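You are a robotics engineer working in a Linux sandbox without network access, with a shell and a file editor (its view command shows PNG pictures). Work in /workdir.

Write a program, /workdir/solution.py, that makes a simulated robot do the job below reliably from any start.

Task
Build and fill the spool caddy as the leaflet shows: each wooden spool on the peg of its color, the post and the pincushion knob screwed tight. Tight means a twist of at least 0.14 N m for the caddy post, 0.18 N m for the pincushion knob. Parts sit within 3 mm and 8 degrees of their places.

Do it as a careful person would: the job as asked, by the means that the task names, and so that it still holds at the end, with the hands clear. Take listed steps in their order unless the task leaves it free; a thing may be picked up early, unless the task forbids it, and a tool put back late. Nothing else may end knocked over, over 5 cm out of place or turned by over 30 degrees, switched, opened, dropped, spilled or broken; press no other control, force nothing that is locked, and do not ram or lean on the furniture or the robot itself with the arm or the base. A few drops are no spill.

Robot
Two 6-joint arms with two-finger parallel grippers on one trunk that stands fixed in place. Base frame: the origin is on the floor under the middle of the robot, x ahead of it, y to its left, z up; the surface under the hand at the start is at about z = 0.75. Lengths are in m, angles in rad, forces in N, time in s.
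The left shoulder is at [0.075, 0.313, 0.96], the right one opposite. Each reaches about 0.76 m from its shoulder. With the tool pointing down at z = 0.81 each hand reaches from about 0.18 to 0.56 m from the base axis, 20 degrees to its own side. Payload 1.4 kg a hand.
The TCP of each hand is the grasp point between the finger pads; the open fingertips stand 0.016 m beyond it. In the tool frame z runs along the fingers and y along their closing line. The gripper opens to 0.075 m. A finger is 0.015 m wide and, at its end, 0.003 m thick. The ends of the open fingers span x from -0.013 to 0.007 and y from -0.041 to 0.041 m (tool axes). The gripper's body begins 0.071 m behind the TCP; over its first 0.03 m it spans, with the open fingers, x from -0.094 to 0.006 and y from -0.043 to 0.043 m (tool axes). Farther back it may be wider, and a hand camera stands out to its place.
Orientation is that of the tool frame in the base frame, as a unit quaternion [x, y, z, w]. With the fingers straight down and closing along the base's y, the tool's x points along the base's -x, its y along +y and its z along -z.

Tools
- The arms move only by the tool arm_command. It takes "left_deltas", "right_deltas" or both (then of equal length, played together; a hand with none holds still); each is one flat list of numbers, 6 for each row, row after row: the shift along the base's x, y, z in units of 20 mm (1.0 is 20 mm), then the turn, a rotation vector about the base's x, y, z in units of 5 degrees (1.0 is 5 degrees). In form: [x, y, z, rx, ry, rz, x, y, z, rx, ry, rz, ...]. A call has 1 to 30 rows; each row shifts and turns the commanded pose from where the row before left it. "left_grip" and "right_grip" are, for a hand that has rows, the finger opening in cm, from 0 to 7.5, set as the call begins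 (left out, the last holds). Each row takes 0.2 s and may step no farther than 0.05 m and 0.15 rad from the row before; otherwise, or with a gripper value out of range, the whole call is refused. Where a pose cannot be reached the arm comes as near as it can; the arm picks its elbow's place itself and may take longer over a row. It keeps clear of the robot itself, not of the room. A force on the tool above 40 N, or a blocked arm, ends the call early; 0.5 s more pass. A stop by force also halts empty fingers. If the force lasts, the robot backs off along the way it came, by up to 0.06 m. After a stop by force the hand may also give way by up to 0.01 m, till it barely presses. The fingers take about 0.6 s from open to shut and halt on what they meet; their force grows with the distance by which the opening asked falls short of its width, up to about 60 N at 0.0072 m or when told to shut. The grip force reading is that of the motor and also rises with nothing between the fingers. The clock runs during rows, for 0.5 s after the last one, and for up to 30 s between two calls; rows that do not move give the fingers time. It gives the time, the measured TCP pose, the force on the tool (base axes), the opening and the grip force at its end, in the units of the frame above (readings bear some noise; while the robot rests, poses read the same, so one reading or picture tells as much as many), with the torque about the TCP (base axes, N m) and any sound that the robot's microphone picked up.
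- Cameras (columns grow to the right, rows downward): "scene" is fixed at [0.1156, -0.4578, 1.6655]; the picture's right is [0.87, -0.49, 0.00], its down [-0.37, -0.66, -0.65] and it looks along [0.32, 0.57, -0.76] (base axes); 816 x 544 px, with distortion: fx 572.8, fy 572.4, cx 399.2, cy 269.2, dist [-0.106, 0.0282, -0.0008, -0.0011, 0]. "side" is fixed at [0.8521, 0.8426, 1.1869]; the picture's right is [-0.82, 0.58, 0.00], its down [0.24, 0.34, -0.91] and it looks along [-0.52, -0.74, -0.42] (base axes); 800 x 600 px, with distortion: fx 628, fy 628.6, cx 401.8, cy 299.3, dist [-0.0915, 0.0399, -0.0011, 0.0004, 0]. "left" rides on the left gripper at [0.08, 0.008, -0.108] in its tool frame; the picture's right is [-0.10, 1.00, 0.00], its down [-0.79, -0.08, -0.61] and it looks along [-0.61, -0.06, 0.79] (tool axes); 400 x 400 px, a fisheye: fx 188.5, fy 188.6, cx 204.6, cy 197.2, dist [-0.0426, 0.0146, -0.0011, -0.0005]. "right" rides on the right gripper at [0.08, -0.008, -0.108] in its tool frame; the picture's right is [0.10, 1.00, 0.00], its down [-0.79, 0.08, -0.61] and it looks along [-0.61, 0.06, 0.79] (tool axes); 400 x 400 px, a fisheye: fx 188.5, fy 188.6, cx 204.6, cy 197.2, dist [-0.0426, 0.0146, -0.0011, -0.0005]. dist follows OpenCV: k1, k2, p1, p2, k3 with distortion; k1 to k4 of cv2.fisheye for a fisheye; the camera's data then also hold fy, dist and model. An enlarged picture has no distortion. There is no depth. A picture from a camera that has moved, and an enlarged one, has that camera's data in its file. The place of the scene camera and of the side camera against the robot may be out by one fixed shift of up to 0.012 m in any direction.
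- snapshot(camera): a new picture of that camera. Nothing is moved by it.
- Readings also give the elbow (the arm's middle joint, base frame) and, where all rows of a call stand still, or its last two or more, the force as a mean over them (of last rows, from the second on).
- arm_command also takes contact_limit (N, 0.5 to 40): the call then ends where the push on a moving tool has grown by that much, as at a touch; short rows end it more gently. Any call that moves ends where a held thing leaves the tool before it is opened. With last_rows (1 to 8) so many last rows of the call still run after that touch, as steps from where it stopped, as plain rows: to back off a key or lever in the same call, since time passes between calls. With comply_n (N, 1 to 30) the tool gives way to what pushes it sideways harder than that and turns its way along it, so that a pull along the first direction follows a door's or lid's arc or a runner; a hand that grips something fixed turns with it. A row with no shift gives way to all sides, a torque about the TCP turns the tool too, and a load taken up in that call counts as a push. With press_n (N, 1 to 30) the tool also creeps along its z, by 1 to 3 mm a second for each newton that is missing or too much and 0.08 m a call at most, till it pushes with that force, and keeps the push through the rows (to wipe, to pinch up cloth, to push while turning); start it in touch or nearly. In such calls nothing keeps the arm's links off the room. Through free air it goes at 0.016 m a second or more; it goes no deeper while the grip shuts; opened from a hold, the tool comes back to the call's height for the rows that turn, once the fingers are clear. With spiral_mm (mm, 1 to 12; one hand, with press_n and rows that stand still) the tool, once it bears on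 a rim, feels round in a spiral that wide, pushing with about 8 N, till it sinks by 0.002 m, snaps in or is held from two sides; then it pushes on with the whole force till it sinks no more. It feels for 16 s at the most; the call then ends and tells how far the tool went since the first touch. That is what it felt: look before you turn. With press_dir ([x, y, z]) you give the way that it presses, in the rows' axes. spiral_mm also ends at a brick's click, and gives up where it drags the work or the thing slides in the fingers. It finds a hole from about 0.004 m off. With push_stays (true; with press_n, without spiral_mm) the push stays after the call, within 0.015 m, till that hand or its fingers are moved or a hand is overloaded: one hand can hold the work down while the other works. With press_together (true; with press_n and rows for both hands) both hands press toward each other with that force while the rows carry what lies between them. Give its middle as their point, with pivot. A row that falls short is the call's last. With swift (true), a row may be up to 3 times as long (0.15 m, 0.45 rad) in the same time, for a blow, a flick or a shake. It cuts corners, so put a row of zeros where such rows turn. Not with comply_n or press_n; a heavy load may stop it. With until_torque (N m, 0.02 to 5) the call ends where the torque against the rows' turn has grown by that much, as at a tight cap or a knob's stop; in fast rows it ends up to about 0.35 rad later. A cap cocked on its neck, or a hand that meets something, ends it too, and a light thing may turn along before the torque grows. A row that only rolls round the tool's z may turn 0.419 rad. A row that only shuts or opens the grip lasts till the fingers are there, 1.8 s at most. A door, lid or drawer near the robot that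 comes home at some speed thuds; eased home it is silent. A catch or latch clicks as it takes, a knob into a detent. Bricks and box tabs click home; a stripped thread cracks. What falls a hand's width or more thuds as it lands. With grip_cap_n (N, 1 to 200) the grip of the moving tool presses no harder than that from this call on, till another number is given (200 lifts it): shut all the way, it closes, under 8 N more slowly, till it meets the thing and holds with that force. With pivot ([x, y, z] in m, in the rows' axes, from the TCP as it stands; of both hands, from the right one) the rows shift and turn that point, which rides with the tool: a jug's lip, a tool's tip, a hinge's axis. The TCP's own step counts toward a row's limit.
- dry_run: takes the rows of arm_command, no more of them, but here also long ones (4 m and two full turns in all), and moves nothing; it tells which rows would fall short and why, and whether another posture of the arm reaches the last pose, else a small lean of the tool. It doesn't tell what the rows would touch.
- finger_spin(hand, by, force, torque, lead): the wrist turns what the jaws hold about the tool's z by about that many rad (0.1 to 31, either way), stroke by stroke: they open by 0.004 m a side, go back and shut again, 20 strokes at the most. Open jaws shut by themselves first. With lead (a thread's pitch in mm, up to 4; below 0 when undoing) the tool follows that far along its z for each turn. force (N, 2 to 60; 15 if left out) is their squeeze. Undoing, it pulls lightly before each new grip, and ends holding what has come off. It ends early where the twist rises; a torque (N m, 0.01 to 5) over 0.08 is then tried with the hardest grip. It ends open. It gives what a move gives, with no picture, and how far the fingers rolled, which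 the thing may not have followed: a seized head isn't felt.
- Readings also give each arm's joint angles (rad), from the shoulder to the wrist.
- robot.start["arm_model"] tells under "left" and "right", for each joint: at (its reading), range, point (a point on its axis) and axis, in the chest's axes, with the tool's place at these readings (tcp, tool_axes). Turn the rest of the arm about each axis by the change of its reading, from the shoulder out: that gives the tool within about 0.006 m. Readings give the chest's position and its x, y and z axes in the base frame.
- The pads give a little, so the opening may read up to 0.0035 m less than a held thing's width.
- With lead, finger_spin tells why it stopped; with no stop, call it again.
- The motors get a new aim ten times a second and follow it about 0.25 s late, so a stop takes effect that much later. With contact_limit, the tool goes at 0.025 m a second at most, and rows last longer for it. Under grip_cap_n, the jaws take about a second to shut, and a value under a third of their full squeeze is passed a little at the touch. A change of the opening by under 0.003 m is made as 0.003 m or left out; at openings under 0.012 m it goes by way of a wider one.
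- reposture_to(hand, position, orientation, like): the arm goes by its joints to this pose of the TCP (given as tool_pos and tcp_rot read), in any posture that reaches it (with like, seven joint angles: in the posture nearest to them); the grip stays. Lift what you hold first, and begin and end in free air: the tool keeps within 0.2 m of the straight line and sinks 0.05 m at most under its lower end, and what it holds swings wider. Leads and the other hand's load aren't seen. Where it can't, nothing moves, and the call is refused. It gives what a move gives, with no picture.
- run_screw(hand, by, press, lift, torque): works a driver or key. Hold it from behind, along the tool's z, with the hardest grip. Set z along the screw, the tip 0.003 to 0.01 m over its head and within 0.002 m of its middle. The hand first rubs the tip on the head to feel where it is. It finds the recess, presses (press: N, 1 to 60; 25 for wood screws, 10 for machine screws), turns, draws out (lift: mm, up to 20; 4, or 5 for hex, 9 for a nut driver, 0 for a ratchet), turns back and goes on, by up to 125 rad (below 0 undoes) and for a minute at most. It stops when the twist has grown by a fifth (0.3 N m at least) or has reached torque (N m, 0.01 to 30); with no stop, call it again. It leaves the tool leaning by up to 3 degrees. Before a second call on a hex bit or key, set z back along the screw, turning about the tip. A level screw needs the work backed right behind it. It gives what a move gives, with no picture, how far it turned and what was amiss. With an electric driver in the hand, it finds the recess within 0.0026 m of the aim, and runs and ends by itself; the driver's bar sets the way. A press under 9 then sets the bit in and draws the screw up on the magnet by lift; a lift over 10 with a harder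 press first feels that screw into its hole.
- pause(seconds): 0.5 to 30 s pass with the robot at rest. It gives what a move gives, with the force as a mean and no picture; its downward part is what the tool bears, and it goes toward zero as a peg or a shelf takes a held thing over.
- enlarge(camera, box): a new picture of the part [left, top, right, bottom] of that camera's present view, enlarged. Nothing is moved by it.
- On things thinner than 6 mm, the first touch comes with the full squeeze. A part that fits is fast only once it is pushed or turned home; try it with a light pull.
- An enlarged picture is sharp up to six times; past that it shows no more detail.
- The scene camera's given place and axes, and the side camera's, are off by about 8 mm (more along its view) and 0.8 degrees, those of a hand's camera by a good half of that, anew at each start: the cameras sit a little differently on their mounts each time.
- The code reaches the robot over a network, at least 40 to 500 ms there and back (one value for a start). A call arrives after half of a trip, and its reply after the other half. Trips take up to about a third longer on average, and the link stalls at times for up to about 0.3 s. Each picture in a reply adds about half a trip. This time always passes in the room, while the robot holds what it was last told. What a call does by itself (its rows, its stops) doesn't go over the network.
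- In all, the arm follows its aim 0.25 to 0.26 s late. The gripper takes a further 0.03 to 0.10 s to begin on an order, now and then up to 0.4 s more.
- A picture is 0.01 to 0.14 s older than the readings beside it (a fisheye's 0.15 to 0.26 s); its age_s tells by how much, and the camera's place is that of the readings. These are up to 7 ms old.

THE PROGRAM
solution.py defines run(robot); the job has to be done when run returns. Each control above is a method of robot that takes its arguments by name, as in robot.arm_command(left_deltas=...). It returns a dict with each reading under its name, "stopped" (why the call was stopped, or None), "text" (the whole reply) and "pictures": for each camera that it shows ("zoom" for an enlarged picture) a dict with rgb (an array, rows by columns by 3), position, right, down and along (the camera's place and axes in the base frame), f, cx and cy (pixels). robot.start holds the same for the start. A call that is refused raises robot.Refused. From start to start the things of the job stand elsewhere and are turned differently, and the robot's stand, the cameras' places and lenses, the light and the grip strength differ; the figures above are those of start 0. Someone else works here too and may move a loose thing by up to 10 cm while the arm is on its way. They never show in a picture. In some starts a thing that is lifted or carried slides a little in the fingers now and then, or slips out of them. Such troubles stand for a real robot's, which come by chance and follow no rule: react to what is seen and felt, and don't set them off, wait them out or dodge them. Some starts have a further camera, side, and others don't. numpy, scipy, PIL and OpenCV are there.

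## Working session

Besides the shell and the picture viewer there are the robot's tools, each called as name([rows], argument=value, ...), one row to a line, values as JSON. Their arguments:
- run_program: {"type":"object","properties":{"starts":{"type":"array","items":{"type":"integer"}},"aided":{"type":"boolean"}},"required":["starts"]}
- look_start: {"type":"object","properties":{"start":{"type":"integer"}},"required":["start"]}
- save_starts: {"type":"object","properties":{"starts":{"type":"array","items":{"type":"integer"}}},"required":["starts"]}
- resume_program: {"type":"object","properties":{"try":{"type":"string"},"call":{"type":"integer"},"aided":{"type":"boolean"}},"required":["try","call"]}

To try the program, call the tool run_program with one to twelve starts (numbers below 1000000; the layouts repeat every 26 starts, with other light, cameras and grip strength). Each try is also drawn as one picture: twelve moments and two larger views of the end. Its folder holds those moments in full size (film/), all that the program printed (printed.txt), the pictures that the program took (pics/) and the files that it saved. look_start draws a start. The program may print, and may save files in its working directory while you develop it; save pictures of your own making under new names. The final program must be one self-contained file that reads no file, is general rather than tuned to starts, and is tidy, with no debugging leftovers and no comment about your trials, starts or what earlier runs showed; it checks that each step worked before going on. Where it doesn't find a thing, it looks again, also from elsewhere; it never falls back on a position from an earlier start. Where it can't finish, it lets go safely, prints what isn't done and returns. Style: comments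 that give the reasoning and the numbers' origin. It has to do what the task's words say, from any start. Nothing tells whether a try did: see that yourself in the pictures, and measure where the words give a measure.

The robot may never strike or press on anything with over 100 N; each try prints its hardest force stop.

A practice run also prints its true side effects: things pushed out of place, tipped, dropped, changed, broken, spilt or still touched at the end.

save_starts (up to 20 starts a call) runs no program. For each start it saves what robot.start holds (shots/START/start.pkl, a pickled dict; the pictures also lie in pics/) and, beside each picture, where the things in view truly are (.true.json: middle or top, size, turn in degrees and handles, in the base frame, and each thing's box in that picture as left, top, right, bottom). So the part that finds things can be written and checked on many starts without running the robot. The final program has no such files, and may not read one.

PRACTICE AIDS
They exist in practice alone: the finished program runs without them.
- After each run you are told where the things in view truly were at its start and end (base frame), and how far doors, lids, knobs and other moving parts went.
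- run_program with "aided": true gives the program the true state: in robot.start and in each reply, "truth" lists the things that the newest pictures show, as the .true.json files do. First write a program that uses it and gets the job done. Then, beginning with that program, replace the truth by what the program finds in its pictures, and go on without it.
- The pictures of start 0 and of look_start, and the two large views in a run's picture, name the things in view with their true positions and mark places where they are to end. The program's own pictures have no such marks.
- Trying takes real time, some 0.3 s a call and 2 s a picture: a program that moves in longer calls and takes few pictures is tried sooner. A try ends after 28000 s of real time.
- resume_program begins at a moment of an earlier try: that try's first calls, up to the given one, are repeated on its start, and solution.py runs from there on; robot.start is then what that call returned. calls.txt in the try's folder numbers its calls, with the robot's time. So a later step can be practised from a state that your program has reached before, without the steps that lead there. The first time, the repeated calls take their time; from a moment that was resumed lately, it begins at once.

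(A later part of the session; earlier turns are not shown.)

```bash
cd /workdir && ls && cat build.py && cat src/10_geometry.py src/20_shapes.py
```

```text
build.py
cal.pkl
cal2.pkl
cal3.pkl
cal4.pkl
colours.pkl
colours.py
dev
dump.py
exp
fingcal.py
l1.txt
l2.txt
lab.py
lay.py
leaf.py
leaf2.py
lib.py
mont.py
partcal.py
partcal2.py
partobs.pkl
pics
replay.py
runs
shapecal.py
shapefit.py
shots
show.py
solution.py
src
start0
state_cal4.pkl
stiff.py
t1.py
t10.py
t2.py
t3.py
t4.py
t5.py
t6.py
t7.py
t8.py
t9.py
v
views.py
import sys, glob
parts=sorted(glob.glob('src/*.py'))
skip=[a[1:] for a in sys.argv[1:] if a.startswith('-')]
text=''.join(open(p).read() for p in parts if not any(s in p for s in skip))
open('lib.py','w').write(text)
extra=[a for a in sys.argv[1:] if not a.startswith('-')]
open('solution.py','w').write(text+''.join('\n'+open(p).read() for p in extra))
print(len(text.splitlines()),'lines')
import cv2
import numpy as np
from scipy.optimize import least_squares
from scipy.spatial.transform import Rotation

MM = 0.001
DEG = np.pi / 180
UP = np.array([0.0, 0.0, 1.0])


class Trouble(Exception):
    """A step did not work out; the caller looks again and retries, or gives up."""


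# ---------------------------------------------------------------------------------------------
# Poses: 4 x 4 matrices in the robot's base frame. Most helpers also take stacks of them.
# ---------------------------------------------------------------------------------------------

def pose(rotation=np.eye(3), position=(0.0, 0.0, 0.0)):
    rotation, position = np.asarray(rotation), np.asarray(position)
    T = np.zeros(np.broadcast_shapes(rotation.shape[:-2], position.shape[:-1]) + (4, 4))
    T[..., :3, :3], T[..., :3, 3], T[..., 3, 3] = rotation, position, 1.0
    return T


def shift(x=0.0, y=0.0, z=0.0):
    return pose(position=np.stack(np.broadcast_arrays(x, y, z), -1))


def turn(axis, angle):
    """Rotation about the x, y or z axis (0, 1, 2)."""
    T = pose(position=np.zeros(np.shape(angle) + (3,)))
    i, j = (axis + 1) % 3, (axis + 2) % 3
    T[..., i, i] = T[..., j, j] = np.cos(angle)
    T[..., j, i], T[..., i, j] = np.sin(angle), -np.sin(angle)
    return T


def inverse(T):
    back = np.swapaxes(T[..., :3, :3], -1, -2)
    return pose(back, -(back @ T[..., :3, 3:])[..., 0])


def carry(T, points):
    """Points (n x 3) given in the frame T, in the frame that T is given in."""
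    return points @ np.swapaxes(T[..., :3, :3], -1, -2) + T[..., None, :3, 3]


def nudged(T, step):
    """T shifted by step[:3] and turned about its own origin by the rotation vector step[3:]."""
    return pose(Rotation.from_rotvec(step[..., 3:]).as_matrix() @ T[..., :3, :3], T[..., :3, 3] + step[..., :3])


def between(A, B):
    """The step that nudges A to B."""
    spin = Rotation.from_matrix(B[..., :3, :3] @ np.swapaxes(A[..., :3, :3], -1, -2)).as_rotvec()
    return np.concatenate([B[..., :3, 3] - A[..., :3, 3], spin], -1)


def length(v):
    return np.linalg.norm(v, axis=-1)


def unit(v):
    return v / (length(v)[..., None] + 1e-12)


def wrap(angle, period=2 * np.pi):
    return (angle + period / 2) % period - period / 2


def yaw_of(T):
    return np.arctan2(T[..., 1, 0], T[..., 0, 0])


def tilt_of(T):
    return np.arccos(np.clip(T[..., 2, 2], -1, 1))


def tool_facing(heading, pitch):
    """Fingers closing level, and leaning by pitch from straight down toward heading.

    The hand camera is then on the side away from heading.
    """
    return turn(2, heading) @ turn(1, np.pi - np.asarray(pitch))


# ---------------------------------------------------------------------------------------------
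# The kit. Every piece is made of turned bodies. Their profiles (radius and height in mm, from
# the foot up) were measured in enlarged pictures and are good to about 0.1 mm.
# ---------------------------------------------------------------------------------------------

class Shape:
    """Turned bodies with parallel axes: (x, y, [(radius, height, finish of the face up to there)])."""

    def __init__(self, *bodies):
        faces, rings, self.finish = [], [], []
        for x, y, profile in bodies:
            first = len(faces)
            for a, b in zip(profile, profile[1:]):
                faces.append((x, y, a[0], a[1], b[0], b[1]))
                self.finish.append(b[2])
            last = len(faces) - 1
            rings += [(x, y, p[0], p[1], max(first + i - 1, first), min(first + i, last))
                      for i, p in enumerate(profile) if p[0] > 0]
        self.faces = np.array(faces) * MM
        self.rings, self.ring_faces = np.array(rings)[:, :4] * MM, np.array(rings)[:, 4:].astype(int)
        run = self.faces[:, 4:] - self.faces[:, 2:4]
        self.widths, self.normals = length(run), unit(run)[:, ::-1] * [1, -1]
        a, b = self.ring_faces.T
        finish = np.array(self.finish)
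        # A ring that is no outline shows well where the finish changes, faintly at a crease.
        creased = (self.normals[a] * self.normals[b]).sum(1) < 0.5
        self.ring_shows = np.where((finish[a] != finish[b]) | (a == b), 1.0, 0.3 * creased)
        self.height = self.rings[:, 3].max()
        self.radius = (length(self.rings[:, :2]) + self.rings[:, 2]).max()

    def cast(self, eye, rays):
        """For each ray eye + t * ray: t and the face of its first hit (inf and -1 for a miss)."""
        x, y, r0, z0, r1, z1 = self.faces.T
        ex, ey = eye[0] - x, eye[1] - y
        dx, dy, dz = rays.T[..., None]
        flat = z1 == z0
        slope = (r1 - r0) / np.where(flat, 1, z1 - z0)
        r = r0 + slope * (eye[2] - z0)
        a, b = dx * dx + dy * dy - (slope * dz) ** 2, ex * dx + ey * dy - r * slope * dz
        with np.errstate(all='ignore'):
            t = (z0 - eye[2]) / dz
            off = np.hypot(ex + t * dx, ey + t * dy)
            hit = np.where(flat & (t > 0) & ((off - r0) * (off - r1) <= 0), t, np.inf)
            root = np.sqrt(b * b - a * (ex * ex + ey * ey - r * r))
            for t in ((-b - root) / a, (-b + root) / a):
                z = eye[2] + t * dz
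                hit = np.where(~flat & (t > 0) & (t < hit) & ((z - z0) * (z - z1) <= 0), t, hit)
        t = hit.min(1)
        return t, np.where(np.isfinite(t), hit.argmin(1), -1)

    def edges(self, eye, spacing):
        """Points, tangents and weights of the edges that show from eye."""
        def spread(counts):
            owner = np.repeat(np.arange(len(counts)), counts)
            return owner, (np.arange(len(owner)) - (np.cumsum(counts) - counts)[owner] + 0.5) / counts[owner]

        ring, part = spread(np.clip(2 * np.pi * self.rings[:, 2] / spacing, 10, 160).astype(int))
        x, y, r, z = self.rings[ring].T
        c, s = np.cos(2 * np.pi * part), np.sin(2 * np.pi * part)
        points, tangents = np.c_[x + r * c, y + r * s, z], np.c_[-s, c, 0 * c]
        sight = eye - points
        sight = np.c_[sight[:, 0] * c + sight[:, 1] * s, sight[:, 2]]
        front = (self.normals[self.ring_faces[ring]] * sight[:, None]).sum(2) > 0
        weights = np.where(front[:, 0] != front[:, 1], 1.0, front[:, 0] * self.ring_shows[ring])

        # The two straight outlines of each cone or cylinder face.
        counts = np.maximum(1, np.round(self.widths / spacing)).astype(int) * (self.normals[:, 0] > 0.05)
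        face, part = spread(counts)
        x, y, r0, z0, r1, z1 = self.faces[face].T
        graze = (r0 - self.normals[face, 1] / self.normals[face, 0] * (eye[2] - z0)) / np.hypot(eye[0] - x, eye[1] - y)
        for side in (-1, 1):
            angle = np.arctan2(eye[1] - y, eye[0] - x) + side * np.arccos(np.clip(graze, -1, 1))
            c, s, r = np.cos(angle), np.sin(angle), r0 + part * (r1 - r0)
            points = np.r_[points, np.c_[x + r * c, y + r * s, z0 + part * (z1 - z0)]]
            tangents = np.r_[tangents, unit(np.c_[(r1 - r0) * c, (r1 - r0) * s, z1 - z0])]
            weights = np.r_[weights, np.minimum(1, self.widths[face] / spacing) * (np.abs(graze) < 1)]
        points, tangents, weights = points[weights > 0], tangents[weights > 0], weights[weights > 0]
        open_ = (1 - self.cast(eye, points - eye)[0]) * length(points - eye) < 0.6 * MM
        return points[open_], tangents[open_], weights[open_]


# The leaflet's view from above: red in front, then these against the clock.
PEG_COLOURS = ('red', 'orange', 'yellow', 'green', 'blue', 'purple', 'white')
PEGS = {colour: 66.0 * np.array([np.sin(2 * np.pi * i / 7), -np.cos(2 * np.pi * i / 7)])
        for i, colour in enumerate(PEG_COLOURS)}
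PINS = [39.0 * np.array([np.cos(angle), np.sin(angle)]) for angle in np.array([45, 135, 225, -45]) * DEG]

BASE = Shape(
    (0, 0, [(0, -1), (83, -1, 'walnut'), (87.4, 3.4, 'walnut'), (87.75, 13.4, 'walnut'), (83.95, 20, 'walnut'),
            (0, 20, 'walnut')]),
    (0, 0, [(2.5, 20), (2.5, 32.8, 'steel'), (1.9, 33.8, 'steel'), (0, 33.8, 'steel')]),
    *[(*PEGS[colour], [(16.47, 20.1), (2.93, 20.1, colour), (2.93, 48.4, 'beech'), (2.45, 49.4, 'beech'),
                       (0, 49.4, 'beech')]) for colour in PEG_COLOURS])
POST = Shape((0, 0, [(0, 14), (3.2, 14, 'hole'), (3.2, 0, 'hole'), (14.92, 0, 'walnut'), (14.92, 14.85, 'walnut'),
                     (9, 20.1, 'walnut'), (11.97, 26.7, 'walnut'), (11.97, 57.5, 'walnut'), (9.1, 65.65, 'walnut'),
                     (13.92, 73.6, 'walnut'), (13.92, 79.7, 'walnut'), (2.95, 79.7, 'walnut'), (2.95, 108.4, 'steel'),
                     (2.1, 109.6, 'steel'), (0, 109.6, 'steel')]))
TIER = Shape(
    (0, 0, [(3.27, 0), (52.9, 0, 'walnut'), (52.9, 6.4, 'walnut'), (52.5, 6.8, 'walnut'), (13.33, 6.8, 'walnut'),
            (13.33, 17.7, 'walnut'), (3.27, 17.7, 'walnut'), (3.27, 0, 'hole')]),
    *[(*pin, [(2.7, 6.8), (2.7, 19.2, 'beech'), (1.7, 20.8, 'beech'), (0, 20.8, 'beech')]) for pin in PINS])
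KNOB = Shape((0, 0, [(0, 12), (3.2, 12, 'hole'), (3.2, 0, 'hole'), (15.8, 0, 'walnut'), (15.8, 13, 'walnut'),
                     (22.95, 17.7, 'walnut'), (22.95, 27.7, 'walnut'), (21.7, 31.7, 'cushion'), (19.75, 35.8, 'cushion'),
                     (14.4, 40.6, 'cushion'), (7.3, 43.8, 'cushion'), (0, 44.7, 'cushion')]))
THIMBLE = Shape((0, 0, [(0, 19), (6.3, 17, 'brass'), (8.4, 0, 'brass'), (9.55, 0, 'brass'), (9.55, 1.95, 'brass'),
                        (8.88, 3.3, 'brass'), (7.14, 17.6, 'brass'), (5, 20.85, 'brass'), (0, 20.85, 'brass')]))
BOBBIN = Shape((0, 0, [(3.1, 0), (10.29, 0, 'steel'), (10.29, 1.05, 'steel'), (9.39, 1.05, 'steel'), (9.39, 10.5, 'pink'),
                       (10.29, 10.5, 'steel'), (10.29, 11.55, 'steel'), (3.1, 11.55, 'steel'), (3.1, 0, 'hole')]))


def spool_shape(colour):
    return Shape((0, 0, [(3.5, 0), (4.8, 0, 'beech'), (12.42, 0, colour), (14.5, 0, 'beech'), (14.86, 0.35, 'beech'),
                         (14.86, 2.3, 'beech'), (12.3, 5.1, 'beech'), (14.04, 5.1, colour), (14.04, 35.1, colour),
                         (12.3, 35.1, colour), (14.86, 37.9, 'beech'), (14.86, 39.85, 'beech'), (14.5, 40.2, 'beech'),
                         (12.42, 40.2, 'beech'), (4.8, 40.2, colour), (3.5, 40.2, 'beech'), (3.5, 0, 'hole')]))


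class Fingers:
    """The outline of both fingers as the hand's own camera sees it, in the tool frame."""

    # Corners in mm, y counted from the pad: up the straight edge, over the tip, down the flared edge.
    CORNERS = np.array([(6.7, 19.4, -40.9), (6.0, 7.82, -12.4), (5.9, 3.02, 14.1), (6.0, 2.04, 15.1),
                        (4.57, 0.25, 16.05), (-8.94, -0.07, 12.15), (-34.7, 0.8, -20.9)]) * MM

    def __init__(self, opening):
        self.outlines = [(self.CORNERS + [0, opening / 2, 0]) * [1, side, 1] for side in (-1, 1)]

    def edges(self, eye, spacing):
        points, tangents = [], []
        for outline in self.outlines:
            for a, b in zip(outline, outline[1:]):
                count = int(np.clip(length(b - a) / spacing, 3, 14))
                points.append(a + np.linspace(0.15, 0.85, count)[:, None] * (b - a))
                tangents.append(np.tile(unit(b - a), (count, 1)))
        points = np.vstack(points)
        return points, np.vstack(tangents), np.ones(len(points))
```

```bash
cd /workdir && cat src/30_vision.py src/35_colour.py
```

```text
# ---------------------------------------------------------------------------------------------
# Measuring in pictures: a shape's edges are projected and pulled onto the edges in the picture.
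# ---------------------------------------------------------------------------------------------

class View:
    """An enlarged (undistorted) picture and the pose T of the camera that took it."""

    def __init__(self, picture, T):
        self.rgb, self.f, self.T = picture['rgb'], picture['f'], T
        self.centre = np.array([picture['cx'], picture['cy']])
        self.size = np.array(self.rgb.shape[1::-1])
        self.smooth = cv2.GaussianBlur(self.rgb.astype(np.float32), (0, 0), 0.7)
        self.covered = np.zeros(self.rgb.shape[:2], np.float32)     # 1 where the robot is in the way

    @property
    def eye(self):
        return self.T[:3, 3]

    def project(self, points):
        local = (points - self.eye) @ self.T[:3, :3]
        return self.f * local[..., :2] / np.maximum(local[..., 2:], 0.01) + self.centre

    def rays(self, pixels):
        return np.concatenate([(pixels - self.centre) / self.f, np.ones_like(pixels[..., :1])], -1) @ self.T[:3, :3].T

    def on_level(self, pixels, z):
        rays = self.rays(pixels)
        return self.eye + rays * (z - self.eye[2]) / np.minimum(rays[..., 2:], -1e-3)

    def shows(self, pixels):
        inside = ((pixels > 3) & (pixels < self.size - 4)).all(-1)
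        return inside & (sample(self.covered, pixels) < 0.5)

    def cover(self, points, margin=2):
        """Marks the convex hull of these points as out of sight."""
        hull = cv2.convexHull(np.clip(self.project(points), -5000, 5000).astype(np.int32))
        cv2.fillConvexPoly(self.covered, hull, 1.0)
        cv2.polylines(self.covered, [hull], True, 1.0, 2 * margin + 1)


def sample(image, pixels):
    """Bilinear samples of a picture at any array of (column, row)."""
    flat = pixels.reshape(-1, 2).astype(np.float32)
    rows = np.zeros((len(flat) // 1024 + 1, 1024, 2), np.float32)     # remap takes no long rows
    rows.reshape(-1, 2)[:len(flat)] = flat
    values = cv2.remap(image, rows, None, cv2.INTER_LINEAR, borderMode=cv2.BORDER_REPLICATE)
    return values.reshape((-1,) + image.shape[2:])[:len(flat)].reshape(pixels.shape[:-1] + image.shape[2:])


def in_front(eye, points, others):
    """Which points are hidden from eye by one of the (shape, pose) in others."""
    hidden = np.zeros(len(points), bool)
    reach = length(points - eye)
    rays = (points - eye) / reach[:, None]
    for shape, T in others:
        middle = T[:3, 3] + T[:3, 2] * shape.height / 2 - eye
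        near = ~hidden & (length(np.cross(rays, middle)) < np.hypot(shape.radius, shape.height / 2))
        if near.any():
            hidden[near] = shape.cast((eye - T[:3, 3]) @ T[:3, :3], rays[near] @ T[:3, :3])[0] < reach[near] - 0.6 * MM
    return hidden


def visible_edges(view, shape, T, others=(), spacing=6):
    """Edge points about spacing pixels apart: places, pixels, normals in the picture, weights."""
    eye = (view.eye - T[:3, 3]) @ T[:3, :3]
    points, tangents, weights = shape.edges(eye, spacing * length(eye) / view.f)
    points, tangents = carry(T, points), tangents @ T[:3, :3].T
    pixels = view.project(points)
    along = unit(view.project(points + 1e-4 * tangents) - pixels)
    seen = view.shows(pixels)
    seen[seen] = ~in_front(view.eye, points[seen], others)
    return points[seen], pixels[seen], (along[:, ::-1] * [-1, 1])[seen], weights[seen]


def edge_offsets(view, pixels, normals, reach):
    """How far along each normal the nearest clear edge lies (pixels), and how clear it is (0 to 1)."""
    steps = np.arange(-reach - 1, reach + 1.01, 0.5)
    across = pixels[:, None] + steps[:, None] * normals[:, None]
    along = (normals[:, ::-1] * [-1, 1])[:, None]
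    profile = sum(sample(view.smooth, across + k * along) for k in (-1.5, 0, 1.5)) / 3
    slope = length(profile[:, 2:] - profile[:, :-2])
    before, peak, after, steps = slope[:, :-2], slope[:, 1:-1], slope[:, 2:], steps[2:-2]
    appeal = ((peak >= after) & (peak > before)) * np.minimum(peak, 25) * np.exp(-0.5 * (steps / (0.6 * reach)) ** 2)
    best = np.arange(len(pixels)), appeal.argmax(1)
    before, peak, after = before[best], peak[best], after[best]
    fine = 0.25 * np.clip((before - after) / np.minimum(before - 2 * peak + after, -1e-6), -1, 1)
    # Grain makes slopes of up to 3 grey levels a pixel; from 15 on an edge is beyond doubt.
    return steps[best[1]] + fine, np.clip((peak - 3) / 12, 0, 1) * (appeal[best] > 0)


def doubt(position, angle):
    """The information matrix of a pose known to about so many m and rad (one figure or three each)."""
    return np.diag(np.r_[np.broadcast_to(position, 3), np.broadcast_to(angle, 3)] ** -2.0)


class Fit:
    """The pose T of one rigid thing that best explains its edges in one or more views.

    sights is a list of (view, shape); prior is what is known about the guess beforehand.
    support is the share of the edges in sight that were found, seen is their number.
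    """

    def __init__(self, sights, guess, prior, others=(), reaches=(10, 6, 4, 2.5, 2)):
        self.T, self.information, self.support, self.seen = guess, prior, 0.0, 0.0
        for reach in reaches:
            rows = [self.measure(view, shape, others, reach) for view, shape in sights]
            change, offsets, weights, clear = (np.concatenate(column) for column in zip(*rows))
            self.seen = weights.sum()
            if self.seen < 3:
                return
            back, step = between(self.T, guess), np.zeros(6)
            for k in range(6):
                # Wrong edges lose their say as the tolerance shrinks. Neighbouring points err
                # together, so each counts as if it were good to one pixel only.
                tolerance = max(0.35, 0.5 * reach * 0.6 ** k)
                say = weights * clear / (1 + ((offsets - change @ step) / tolerance) ** 2)
                self.information = change.T @ (change * say[:, None]) + prior
                step = np.linalg.solve(self.information, change.T @ (say * offsets) + prior @ back)
            self.T = nudged(self.T, step)
        self.support = (weights * clear * (np.abs(offsets - change @ step) < 0.8)).sum() / self.seen

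    def measure(self, view, shape, others, reach):
        points, pixels, normals, weights = visible_edges(view, shape, self.T, others)
        offsets, clear = edge_offsets(view, pixels, normals, reach)
        local = (points - view.eye) @ view.T[:3, :3]
        by_shift = np.c_[normals, -(normals * local[:, :2]).sum(1) / local[:, 2]] * view.f / local[:, 2:] @ view.T[:3, :3].T
        return np.c_[by_shift, np.cross(points - self.T[:3, 3], by_shift)], offsets, weights, clear


def slide(view, shape, T, radius, others=()):
    """T moved across the line of sight by up to radius (m), to where most of its edges are met."""
    distance = (T[:3, 3] - view.eye) @ view.T[:3, 2]
    reach = radius * view.f / distance
    stride = max(1.5, reach / 14)
    _, pixels, normals, weights = visible_edges(view, shape, T, others, spacing=max(6, 2 * stride))
    if not len(pixels):
        return T
    blurred = cv2.GaussianBlur(view.smooth, (0, 0), 0.8 * stride)
    steps = np.arange(-reach, reach + 1e-6, stride)
    moves = np.stack(np.meshgrid(steps, steps), -1).reshape(-1, 1, 2)
    moves = moves[length(moves[:, 0]) <= reach + stride]
    rise = length(sample(blurred, pixels + moves + stride * normals) - sample(blurred, pixels + moves - stride * normals))
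    best = moves[(np.minimum(rise, 25) @ weights).argmax(), 0]
    return pose(T[:3, :3], T[:3, 3] + view.T[:3, :2] @ best * distance / view.f)


def colour_maps(view):
    hsv = cv2.cvtColor(view.rgb, cv2.COLOR_RGB2HSV)
    H, S, V = hsv[..., 0].astype(int), hsv[..., 1], hsv[..., 2]
    ms = {'green': (H >= 45) & (H <= 85) & (S > 60), 'blue': (H >= 100) & (H <= 118) & (S > 70), 'purple': (H >= 124) & (H <= 155) & (S > 50),
          'yellow': (H >= 21) & (H <= 33) & (S > 120) & (V > 130), 'red': ((H <= 3) | (H >= 174)) & (S > 130) & (V > 130), 'orange': (H >= 8) & (H <= 16) & (S > 140) & (V > 170)}
    return {k: m.astype(np.float32) for k, m in ms.items()}


def find_base(view, near, radius, table):
    """The base's pose within radius of near, by its ring of coloured discs and then by its edges."""
    cell, rim = 4 * MM, 17
    count = int(radius / cell)
    steps = np.arange(-count - rim, count + rim + 1) * cell
    grid = np.stack(np.meshgrid(near[0] + steps, near[1] + steps, [table + 0.02], indexing='ij'), -1)[:, :, 0]
    pixels = view.project(grid)
    maps = {colour: sample(image, pixels) * view.shows(pixels) for colour, image in colour_maps(view).items()}
    # A disc is a round patch with none of its colour around it.
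    discs = {colour: cv2.GaussianBlur(m, (0, 0), 2.0) - cv2.GaussianBlur(m, (0, 0), 6.0) for colour, m in maps.items()}
    best = -np.inf, None
    for yaw in np.arange(0, 360, 6) * DEG:
        votes = 0
        for colour, disc in discs.items():
            i, j = rim + np.round(turn(2, yaw)[:2, :2] @ PEGS[colour] * MM / cell).astype(int)
            votes = votes + np.minimum(disc[i:i + 2 * count + 1, j:j + 2 * count + 1], 0.35)
        i, j = np.unravel_index(votes.argmax(), votes.shape)
        if votes[i, j] > best[0]:
            best = votes[i, j], shift(*grid[i + rim, j + rim, :2], table) @ turn(2, yaw)
    if best[0] < 0.6:
        return None
    T = best[1]
    # The camera's tilt may be off by degrees, so the middles of the discs come first.
    seen = []
    for colour, m in maps.items():
        peg = np.r_[PEGS[colour] * MM, 0.02]
        weights = m * (length(grid - carry(T, peg[None])) < 0.026)
        if weights.sum() > 25:      # half a disc
            seen.append((peg, view.project((grid * weights[..., None]).sum((0, 1)) / weights.sum())))
    if len(seen) >= 3:
        pegs, middles = map(np.array, zip(*seen))
        scale = length(T[:3, 3] - view.eye) / view.f / (1.5 * MM)

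        def misfit(step):
            return np.r_[(view.project(carry(nudged(T, step), pegs)) - middles).ravel() * scale, step / np.repeat([0.02, 0.07], 3)]
        T = nudged(T, least_squares(misfit, np.zeros(6), loss='soft_l1', x_scale=0.01).x)
    fit = Fit([(view, BASE)], T, doubt(0.02, 0.1), reaches=(10, 8, 6, 4, 3, 2, 2))
    return fit if fit.support > 0.4 else None
```

```bash
cd /workdir && cat src/40_arm.py src/50_rig.py
```

```text
# ---------------------------------------------------------------------------------------------
# The arms. Lengths are those of robot.start["arm_model"]. Joints are counted alike for both
# arms: yaw, three pitches, wrist yaw and roll, all zero with the upper arm upright and the
# forearm and fingers pointing ahead.
# ---------------------------------------------------------------------------------------------

SHOULDER_OUT, UPPER_ARM, FOREARM, WRIST_LINK = 0.02, 0.264, (0.245, 0.06), 0.0741
WRIST_TO_TOOL = shift(x=0.1662, z=-0.044) @ turn(1, np.pi / 2)
# The arm's ranges less a margin. The elbow stays 20 degrees short of straight: near full
# stretch the robot's own solver hunts, and the hand wanders by centimetres.
JOINT_LOW = np.array([-1.9, -1.45, -0.98, -1.47, -1.35, -1.98])
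JOINT_HIGH = np.array([1.9, 1.98, 1.35, 1.47, 1.35, 1.98])
# Friction and play make a joint stop short, by an amount that repeats only if it always arrives
# slowly and from the same side. So exact moves begin at this offset from their goal: about 13 mm
# above it, with the sideways shifts of shoulder and wrist cancelling.
LEAD_IN = np.array([0.012, -0.028, -0.012, 0.032, -0.03, 0.024])


def links(q, mount):
    """Frames of the six joints, then the tool's pose."""
    q = np.moveaxis(q, -1, 0)
    steps = (turn(2, q[0]), shift(x=SHOULDER_OUT) @ turn(1, q[1]), shift(z=UPPER_ARM) @ turn(1, q[2]),
             shift(x=FOREARM[0], z=FOREARM[1]) @ turn(1, q[3]), shift(x=WRIST_LINK) @ turn(2, q[4]),
             turn(0, q[5]), WRIST_TO_TOOL)
    frames = [pose(position=mount)]
    for step in steps:
        frames.append(frames[-1] @ step)
    return frames[1:]


def joints_for(T, mount):
    """Joints that put the tool at T with the elbow up; a straight elbow where T is out of reach."""
    wrist = T @ inverse(WRIST_TO_TOOL)
    x, y, z = np.moveaxis(wrist[..., :3, 3] - mount, -1, 0)
    yaw = np.arctan2(y, x)
    wrist = turn(2, -yaw) @ wrist
    side, pitch = np.arcsin(np.clip(wrist[..., 1, 0], -1, 1)), np.arctan2(-wrist[..., 2, 0], wrist[..., 0, 0])
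    wrist = turn(2, -side) @ turn(1, -pitch) @ wrist
    x, z = np.hypot(x, y) - SHOULDER_OUT - WRIST_LINK * np.cos(pitch), z + WRIST_LINK * np.sin(pitch)
    span, forearm = np.hypot(x, z), np.hypot(*FOREARM)
    shoulder = np.arctan2(x, z) - np.arccos(np.clip((span ** 2 + UPPER_ARM ** 2 - forearm ** 2) / (2 * span * UPPER_ARM), -1, 1))
    both = np.arctan2(FOREARM[1], FOREARM[0]) - np.arctan2(z - UPPER_ARM * np.cos(shoulder), x - UPPER_ARM * np.sin(shoulder))
    return np.stack([yaw, shoulder, both - shoulder, wrap(pitch - both), side,
                     np.arctan2(wrist[..., 2, 1], wrist[..., 1, 1])], -1)


def gravity_load(q):
    """Torque of the arm's weight on each joint (N m), from rough masses; only its trend matters."""
    frames = links(q, np.zeros(3))
    places = [frame[..., :3, 3] for frame in frames]
    lumps = [(1.47, (places[1] + places[2]) / 2), (0.98, (places[2] + places[3]) / 2), (0.47, (places[3] + places[4]) / 2),
             (0.4, places[4]), (0.7, carry(frames[6], np.array([[-0.03, 0, -0.09]]))[..., 0, :])]
    load = np.zeros(np.shape(q))
    for joint, axis in ((1, 1), (2, 1), (3, 1), (4, 2), (5, 0)):
        moment = sum(mass * np.cross(place - places[joint], -9.81 * UP) for mass, place in lumps[joint - 1:])
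        load[..., joint] = (moment * frames[joint][..., :3, axis]).sum(-1)
    return load


def camera_pose(picture):
    axes = np.array([picture['right'], picture['down'], picture['along']], float).T
    return pose(Rotation.from_matrix(axes).as_matrix(), picture['position'])


class Arm:
    """One arm: what its motors read, how its links truly stand, and what it was last told.

    A joint truly stands at reading + offset + sag * load - play * way, where way is the sign of
    its last motion, and the whole arm stands a little askew. Friction leaves the reading short of
    the command by lag. The figures below are typical ones; calibration and use refine them.
    """

    def __init__(self, name, start):
        self.name, self.side = name, 1 if name == 'left' else -1
        self.mount = np.array([0.06, 0.3 * self.side, 0.96])
        self.offset, self.sag = np.zeros(6), np.array([0, 0.75, 1.4, 5.5, 7.0, 0]) * 1e-3
        self.play = np.array([3.0, 1.3, 0.4, 0.7, 1.9, 1.0]) * 1e-3
        self.askew = np.eye(4)
        self.lag = np.array([[-3.5, -16, -20, -15, -13, -11], [3.5, 20, 12, 12, 13, 11]]) * 1e-3
        self.way = np.ones(6)
        self.note(start)
        self.told, self.goal = self.read(self.q), self.q
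        self.camera_read = inverse(self.told) @ camera_pose(start['pictures'][name])
        self.camera = self.camera_read      # its true place on the hand, once that is measured
        self.grip = self.opening

    def note(self, reply):
        rotation = Rotation.from_quat(reply[self.name + '_tcp_rot']).as_matrix()
        self.q = joints_for(pose(rotation, reply[self.name + '_tool_pos']), self.mount)
        self.opening, self.force = reply[self.name + '_opening'], np.array(reply[self.name + '_force'])

    def read(self, q):
        return links(q, self.mount)[-1]

    def bent(self, q):
        return q + self.offset + self.sag * gravity_load(q)

    def true(self, q):
        return self.askew @ self.read(self.bent(q))

    @property
    def now(self):
        """The reading with the play taken out: what goals are given in."""
        return self.q - self.play * self.way

    @property
    def tool(self):
        return self.true(self.now)

    def solve(self, T):
        q = joints_for(inverse(self.askew) @ T, self.mount) - self.offset
        return q - self.sag * gravity_load(q)

    def margin(self, q):
        """How far (rad) the tightest joint is inside its range."""
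        return np.minimum(q - JOINT_LOW, JOINT_HIGH - q).min(-1)

    def line(self, T, speed=0.08, start=None):
        """Goals, one a row (0.2 s), that take the tool straight to T."""
        begin = self.true(self.goal) if start is None else start
        step = between(begin, T)
        count = int(max(length(step[:3]) / speed, length(step[3:]) / (5 * speed)) / 0.2) + 1
        return self.solve(nudged(begin, np.arange(1, count + 1)[:, None] / count * step))

    def sweep(self, q, start=None):
        """Goals that take the joints evenly to q, at the pace that a row allows."""
        begin = self.goal if start is None else start
        tools = self.read(np.linspace(begin, q, 21))
        steps = between(tools[:-1], tools[1:])
        count = int(20 * max(length(steps[:, :3]).max() / 0.036, length(steps[:, 3:]).max() / 0.115)) + 1
        return np.linspace(begin, q, count + 1)[1:]

    def commands(self, goals, rests):
        """Poses to command, from the last one on: each joint is led by its lag and play."""
        path = np.vstack([self.goal, goals])
        commands = []
        for i, q in enumerate(goals):
            # A joint is turned round only for a motion that is worth it.
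            ahead = path[i + 1:i + 6] - path[i]
            back = ((q - path[i]) * self.way < 0) & ((ahead * self.way).min(0) < -0.001)
            self.way = np.where(back, -self.way, self.way)
            commands.append(q + self.way * self.play + np.where(self.way > 0, self.lag[1], self.lag[0]))
        told = [self.told]
        for T in self.read(np.array(commands)):
            step = between(told[-1], T)
            count = int(max(length(step[:3]) / 0.049, length(step[3:]) / 0.147)) + 1
            told += list(nudged(told[-1], np.arange(1, count + 1)[:, None] / count * step))
        self.goal, self.told = goals[-1], told[-1]
        return np.array(told + [self.told] * rests)

    def halt(self, told):
        """After a stop the robot's commanded pose lies on the rows' line, as far as the tool got."""
        fine = nudged(told[:-1, None], (np.linspace(0, 1, 21)[:, None] * between(told[:-1], told[1:])[:, None]))
        fine = fine.reshape(-1, 4, 4)
        self.told = fine[length(between(fine, self.read(self.q)) * np.repeat([1, 0.05], 3)).argmin()]
        self.goal = self.now

    def learn_lag(self, led):
        """After a lead-in through free air, what is left between command and reading is the lag."""
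        side, joints = (self.way > 0).astype(int), np.arange(6)
        left = joints_for(self.told, self.mount) - self.q
        self.lag[side, joints] += 0.6 * led * np.clip(left - self.lag[side, joints], -0.012, 0.012)


# ---------------------------------------------------------------------------------------------
# The robot as a whole: moving, looking, and measuring its own errors.
# ---------------------------------------------------------------------------------------------

def raw_pixels(lens, slopes):
    """Where rays with these slopes (x/z, y/z) fall in a camera's own, distorted picture."""
    r = np.maximum(length(slopes), 1e-9)[:, None]
    k = lens.get('dist', np.zeros(2))
    angle = np.arctan(r) if lens.get('model') == 'fisheye' else np.minimum(r, 1.2)
    return slopes / r * angle * (1 + k[0] * angle ** 2 + k[1] * angle ** 4) * lens['f'] + [lens['cx'], lens['cy']]


def ball(centre, radius):
    return centre + radius * np.r_[np.eye(3), -np.eye(3)]


class Rig:
    def __init__(self, robot):
        self.robot = robot
        self.left, self.right = self.arms = [Arm(name, robot.start) for name in ('left', 'right')]
        self.lenses = robot.start['pictures']
        self.fixed = {name: camera_pose(lens) for name, lens in self.lenses.items() if name in ('scene', 'side')}

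    def call(self, tool, **arguments):
        reply = getattr(self.robot, tool)(**arguments)
        for arm in self.arms:
            arm.note(reply)
        return reply

    def move(self, arm, goals=None, grip=None, settle=2, **options):
        """Runs the arm through these goals; grip is the opening in m, set as it begins."""
        told = arm.commands(np.array([arm.goal] if goals is None else goals), settle)
        rows = between(told[:-1], told[1:]) / np.repeat([0.02, 5 * DEG], 3)
        if grip is not None:
            arm.grip = float(np.clip(grip, 0, 0.075))
            options[arm.name + '_grip'] = 100 * arm.grip
        for first in range(0, len(rows), 30):
            reply = self.call('arm_command', **{arm.name + '_deltas': rows[first:first + 30].ravel().tolist()}, **options)
            if reply['stopped']:
                arm.halt(told[first:first + 31])
                raise Trouble(f"the {arm.name} arm was stopped: {reply['stopped']}")
        return reply

    def arrive(self, arm, q, before=(), led=np.ones(6), **options):
        """Goes through the goals in before and comes to rest at q by the lead-in."""
        via = q + led * LEAD_IN
        path = [*before, *arm.sweep(via, before[-1] if len(before) else None), via, *np.linspace(via, q, 4)[1:]]
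        self.move(arm, path, **options)
        arm.learn_lag(led)

    def enlarge(self, name, T, points):
        """An enlarged picture that just holds these points, from the camera now at T."""
        local = carry(inverse(T), points)
        slopes = np.clip(local[:, :2] / np.maximum(local[:, 2:], 0.02), -1.3, 1.3)
        (x0, y0), (x1, y1) = slopes.min(0), slopes.max(0)
        corners = raw_pixels(self.lenses[name], np.array([(x0, y0), (x0, y1), (x1, y0), (x1, y1)]))
        height, width = self.lenses[name]['rgb'].shape[:2]
        left = np.clip(corners[:2, 0].max(), 0, width - 40)
        top = np.clip(corners[::2, 1].max(), 0, height - 40)
        box = left, top, np.clip(corners[2:, 0].min(), left + 40, width), np.clip(corners[1::2, 1].min(), top + 40, height)
        return self.robot.enlarge(camera=name, box=[int(round(edge)) for edge in box])['pictures']['zoom']

    def look_fixed(self, name, points):
        return View(self.enlarge(name, self.fixed[name], points), self.fixed[name])

    def look(self, arm, points):
        """A view from the arm's camera, with its own fingers masked."""
        picture = self.enlarge(arm.name, arm.tool @ arm.camera, points)
        # The picture's pose is a finer and later reading of the joints than the last reply.
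        arm.q = joints_for(camera_pose(picture) @ inverse(arm.camera_read), arm.mount)
        view = View(picture, arm.tool @ arm.camera)
        for outline in Fingers(arm.opening).outlines:
            root = outline[[0, 0, -1, -1]] * [0, 1, 0] + np.array([(8, 0, -70), (-90, 0, -70), (-90, 0, -65), (7, 0, -65)]) * MM
            view.cover(carry(arm.tool, np.r_[outline, root]), margin=3)
        return view

    def home(self, arm):
        return joints_for(pose(position=arm.mount) @ turn(2, 0.65 * arm.side) @ shift(0.26, 0, 0.02) @ tool_facing(0, 0), arm.mount)

    def calibration_stands(self, arm, base, count=9):
        """Joint settings, as unlike as can be, from which the hand's camera sees the base.

        The hand stays well above the parts and short of the base, behind which the leaflet stands.
        """
        middle = base[:3, 3] + 0.02 * UP
        toward = middle - arm.mount
        heading, pitch, distance, high, wide = np.random.default_rng(0).uniform(
            [-100 * DEG, -30 * DEG, 0.26, 0.1, -0.3], [100 * DEG, 45 * DEG, 0.48, 0.5, 0.3], (4000, 5)).T
        cameras = tool_facing(np.arctan2(toward[1], toward[0]) + heading, pitch) @ arm.camera
        sight = (cameras[:, :3, :3] @ unit(np.c_[wide, -high, np.ones_like(wide)])[..., None])[..., 0]
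        tools = pose(cameras[:, :3, :3], middle - distance[:, None] * sight) @ inverse(arm.camera)
        q = arm.solve(tools)
        hand = carry(tools, np.array([(0, 0, 0.02), (0.1, 0, -0.11), (-0.1, 0, -0.08)])) - middle
        q = q[(arm.margin(q) > 0.05) & (hand[..., 2].min(1) > 0.12) & ((hand @ base[:3, 1]).max(1) < 0.02)
              & (tools[:, 0, 3] > 0.25) & (np.abs(q[:, 4]) < 0.9) & (np.abs(q[:, 5]) < 1.5)]
        chosen = [q[np.abs(q - q.mean(0)).sum(1).argmin()]]
        while len(chosen) < count:
            chosen.append(q[length((q[:, None] - chosen) * [2, 1.5, 1.5, 1, 1, 0.5]).min(1).argmax()])
        ordered = [arm.goal]
        while chosen:
            ordered.append(chosen.pop(int(np.abs(chosen - ordered[-1]).max(1).argmin())))
        return ordered[1:]

    def measure_fingers(self, arm, views):
        """Finds the camera's true place on the hand from views of the fingers at several openings."""
        start = slide(*views[-1], np.eye(4), 0.014)
        fit = Fit(views, start, doubt(0.005, 0.007), reaches=(14, 10, 8, 6, 4, 3, 2, 2))
        if fit.support < 0.4:
            raise Trouble(f'the {arm.name} fingers are not to be made out')
        arm.camera = inverse(fit.T) @ arm.camera_read
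        return fit

    def watch_base(self, arm, base):
        """Sees the base from many stands: (joints, ways, its pose from the camera, weight) for each."""
        sightings, fingers = [], []
        for i, q in enumerate(self.calibration_stands(arm, base)):
            self.arrive(arm, q, grip={1: 0.06, 3: 0.02, 5: 0.04}.get(i, 0.075))
            if arm.grip < 0.07:
                tips = np.vstack(Fingers(arm.opening + 0.024).outlines) + [[0, 0, 0.004]]
                picture = self.enlarge(arm.name, arm.camera_read, np.r_[tips, ball(0.017 * UP, 0.022)])
                fingers.append((View(picture, arm.camera_read), Fingers(arm.opening)))
            view = self.look(arm, ball(base[:3, 3], 0.125))
            fit = find_base(view, base[:2, 3], 0.07, base[2, 3])
            if fit:
                # Beyond the picture's own doubt the joints scatter by about half a millimetre.
                spread = np.linalg.inv(fit.information) + np.linalg.inv(doubt(0.5 * MM, 0.002))
                sightings.append((arm.q, arm.way, inverse(view.T) @ fit.T, np.linalg.cholesky(np.linalg.inv(spread)).T))
        self.move(arm, arm.sweep(self.home(arm)), settle=0)
        if len(sightings) < 5:
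            raise Trouble(f'the {arm.name} camera does not see the base')
        self.measure_fingers(arm, fingers)
        return sightings

    def calibrate(self, base):
        """Finds the joints' errors, and the base's pose, such that all sightings of it agree."""
        sightings = [[np.array(column) for column in zip(*self.watch_base(arm, base))] for arm in self.arms]
        usual = [(arm.sag, arm.play, arm.camera) for arm in self.arms]
        # Likely sizes of the unknowns, in mm and mrad.
        size = 1e-3 * np.r_[10, 10, 2, 20, np.tile(np.r_[     # the base: x, y, z, yaw; then for each arm:
            12, 15, 12, 50, 40, 60,             # offsets
            0, 0.4, 0.7, 1.5, 4, 1,             # sag, for each N m
            0.5, 0.7, 0.4, 0.5, 0.6, 0.5,       # play
            0.3, 0.3, 0.3, 5, 5, 5,             # the camera's place, beyond what the fingers showed
            8, 4, 4, 5, 8, 0], 2)]              # the arm's stand, which leans back by about 20 mrad

        def adopt(x):
            x = x * size
            for arm, own, (sag, play, camera) in zip(self.arms, x[4:].reshape(2, 5, 6), usual):
                arm.offset, arm.sag, arm.play = own[0], sag + own[1], play + own[2]
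                arm.camera = inverse(nudged(np.eye(4), own[3])) @ camera
                arm.askew = nudged(pose(position=arm.mount) @ turn(1, -0.02), own[4]) @ pose(position=-arm.mount)
            return shift(*(base[:3, 3] + x[:3])) @ turn(2, yaw_of(base) + x[3])

        def misfit(x):
            T = adopt(x)
            errors = [(weight @ between(arm.true(q - arm.play * way) @ arm.camera @ seen, T)[..., None]).ravel()
                      for arm, (q, way, seen, weight) in zip(self.arms, sightings)]
            return np.concatenate(errors + [x])

        rough = least_squares(misfit, np.zeros(len(size))).x
        self.calibration = least_squares(misfit, rough, loss='soft_l1', f_scale=2.0)
        return adopt(self.calibration.x)
```

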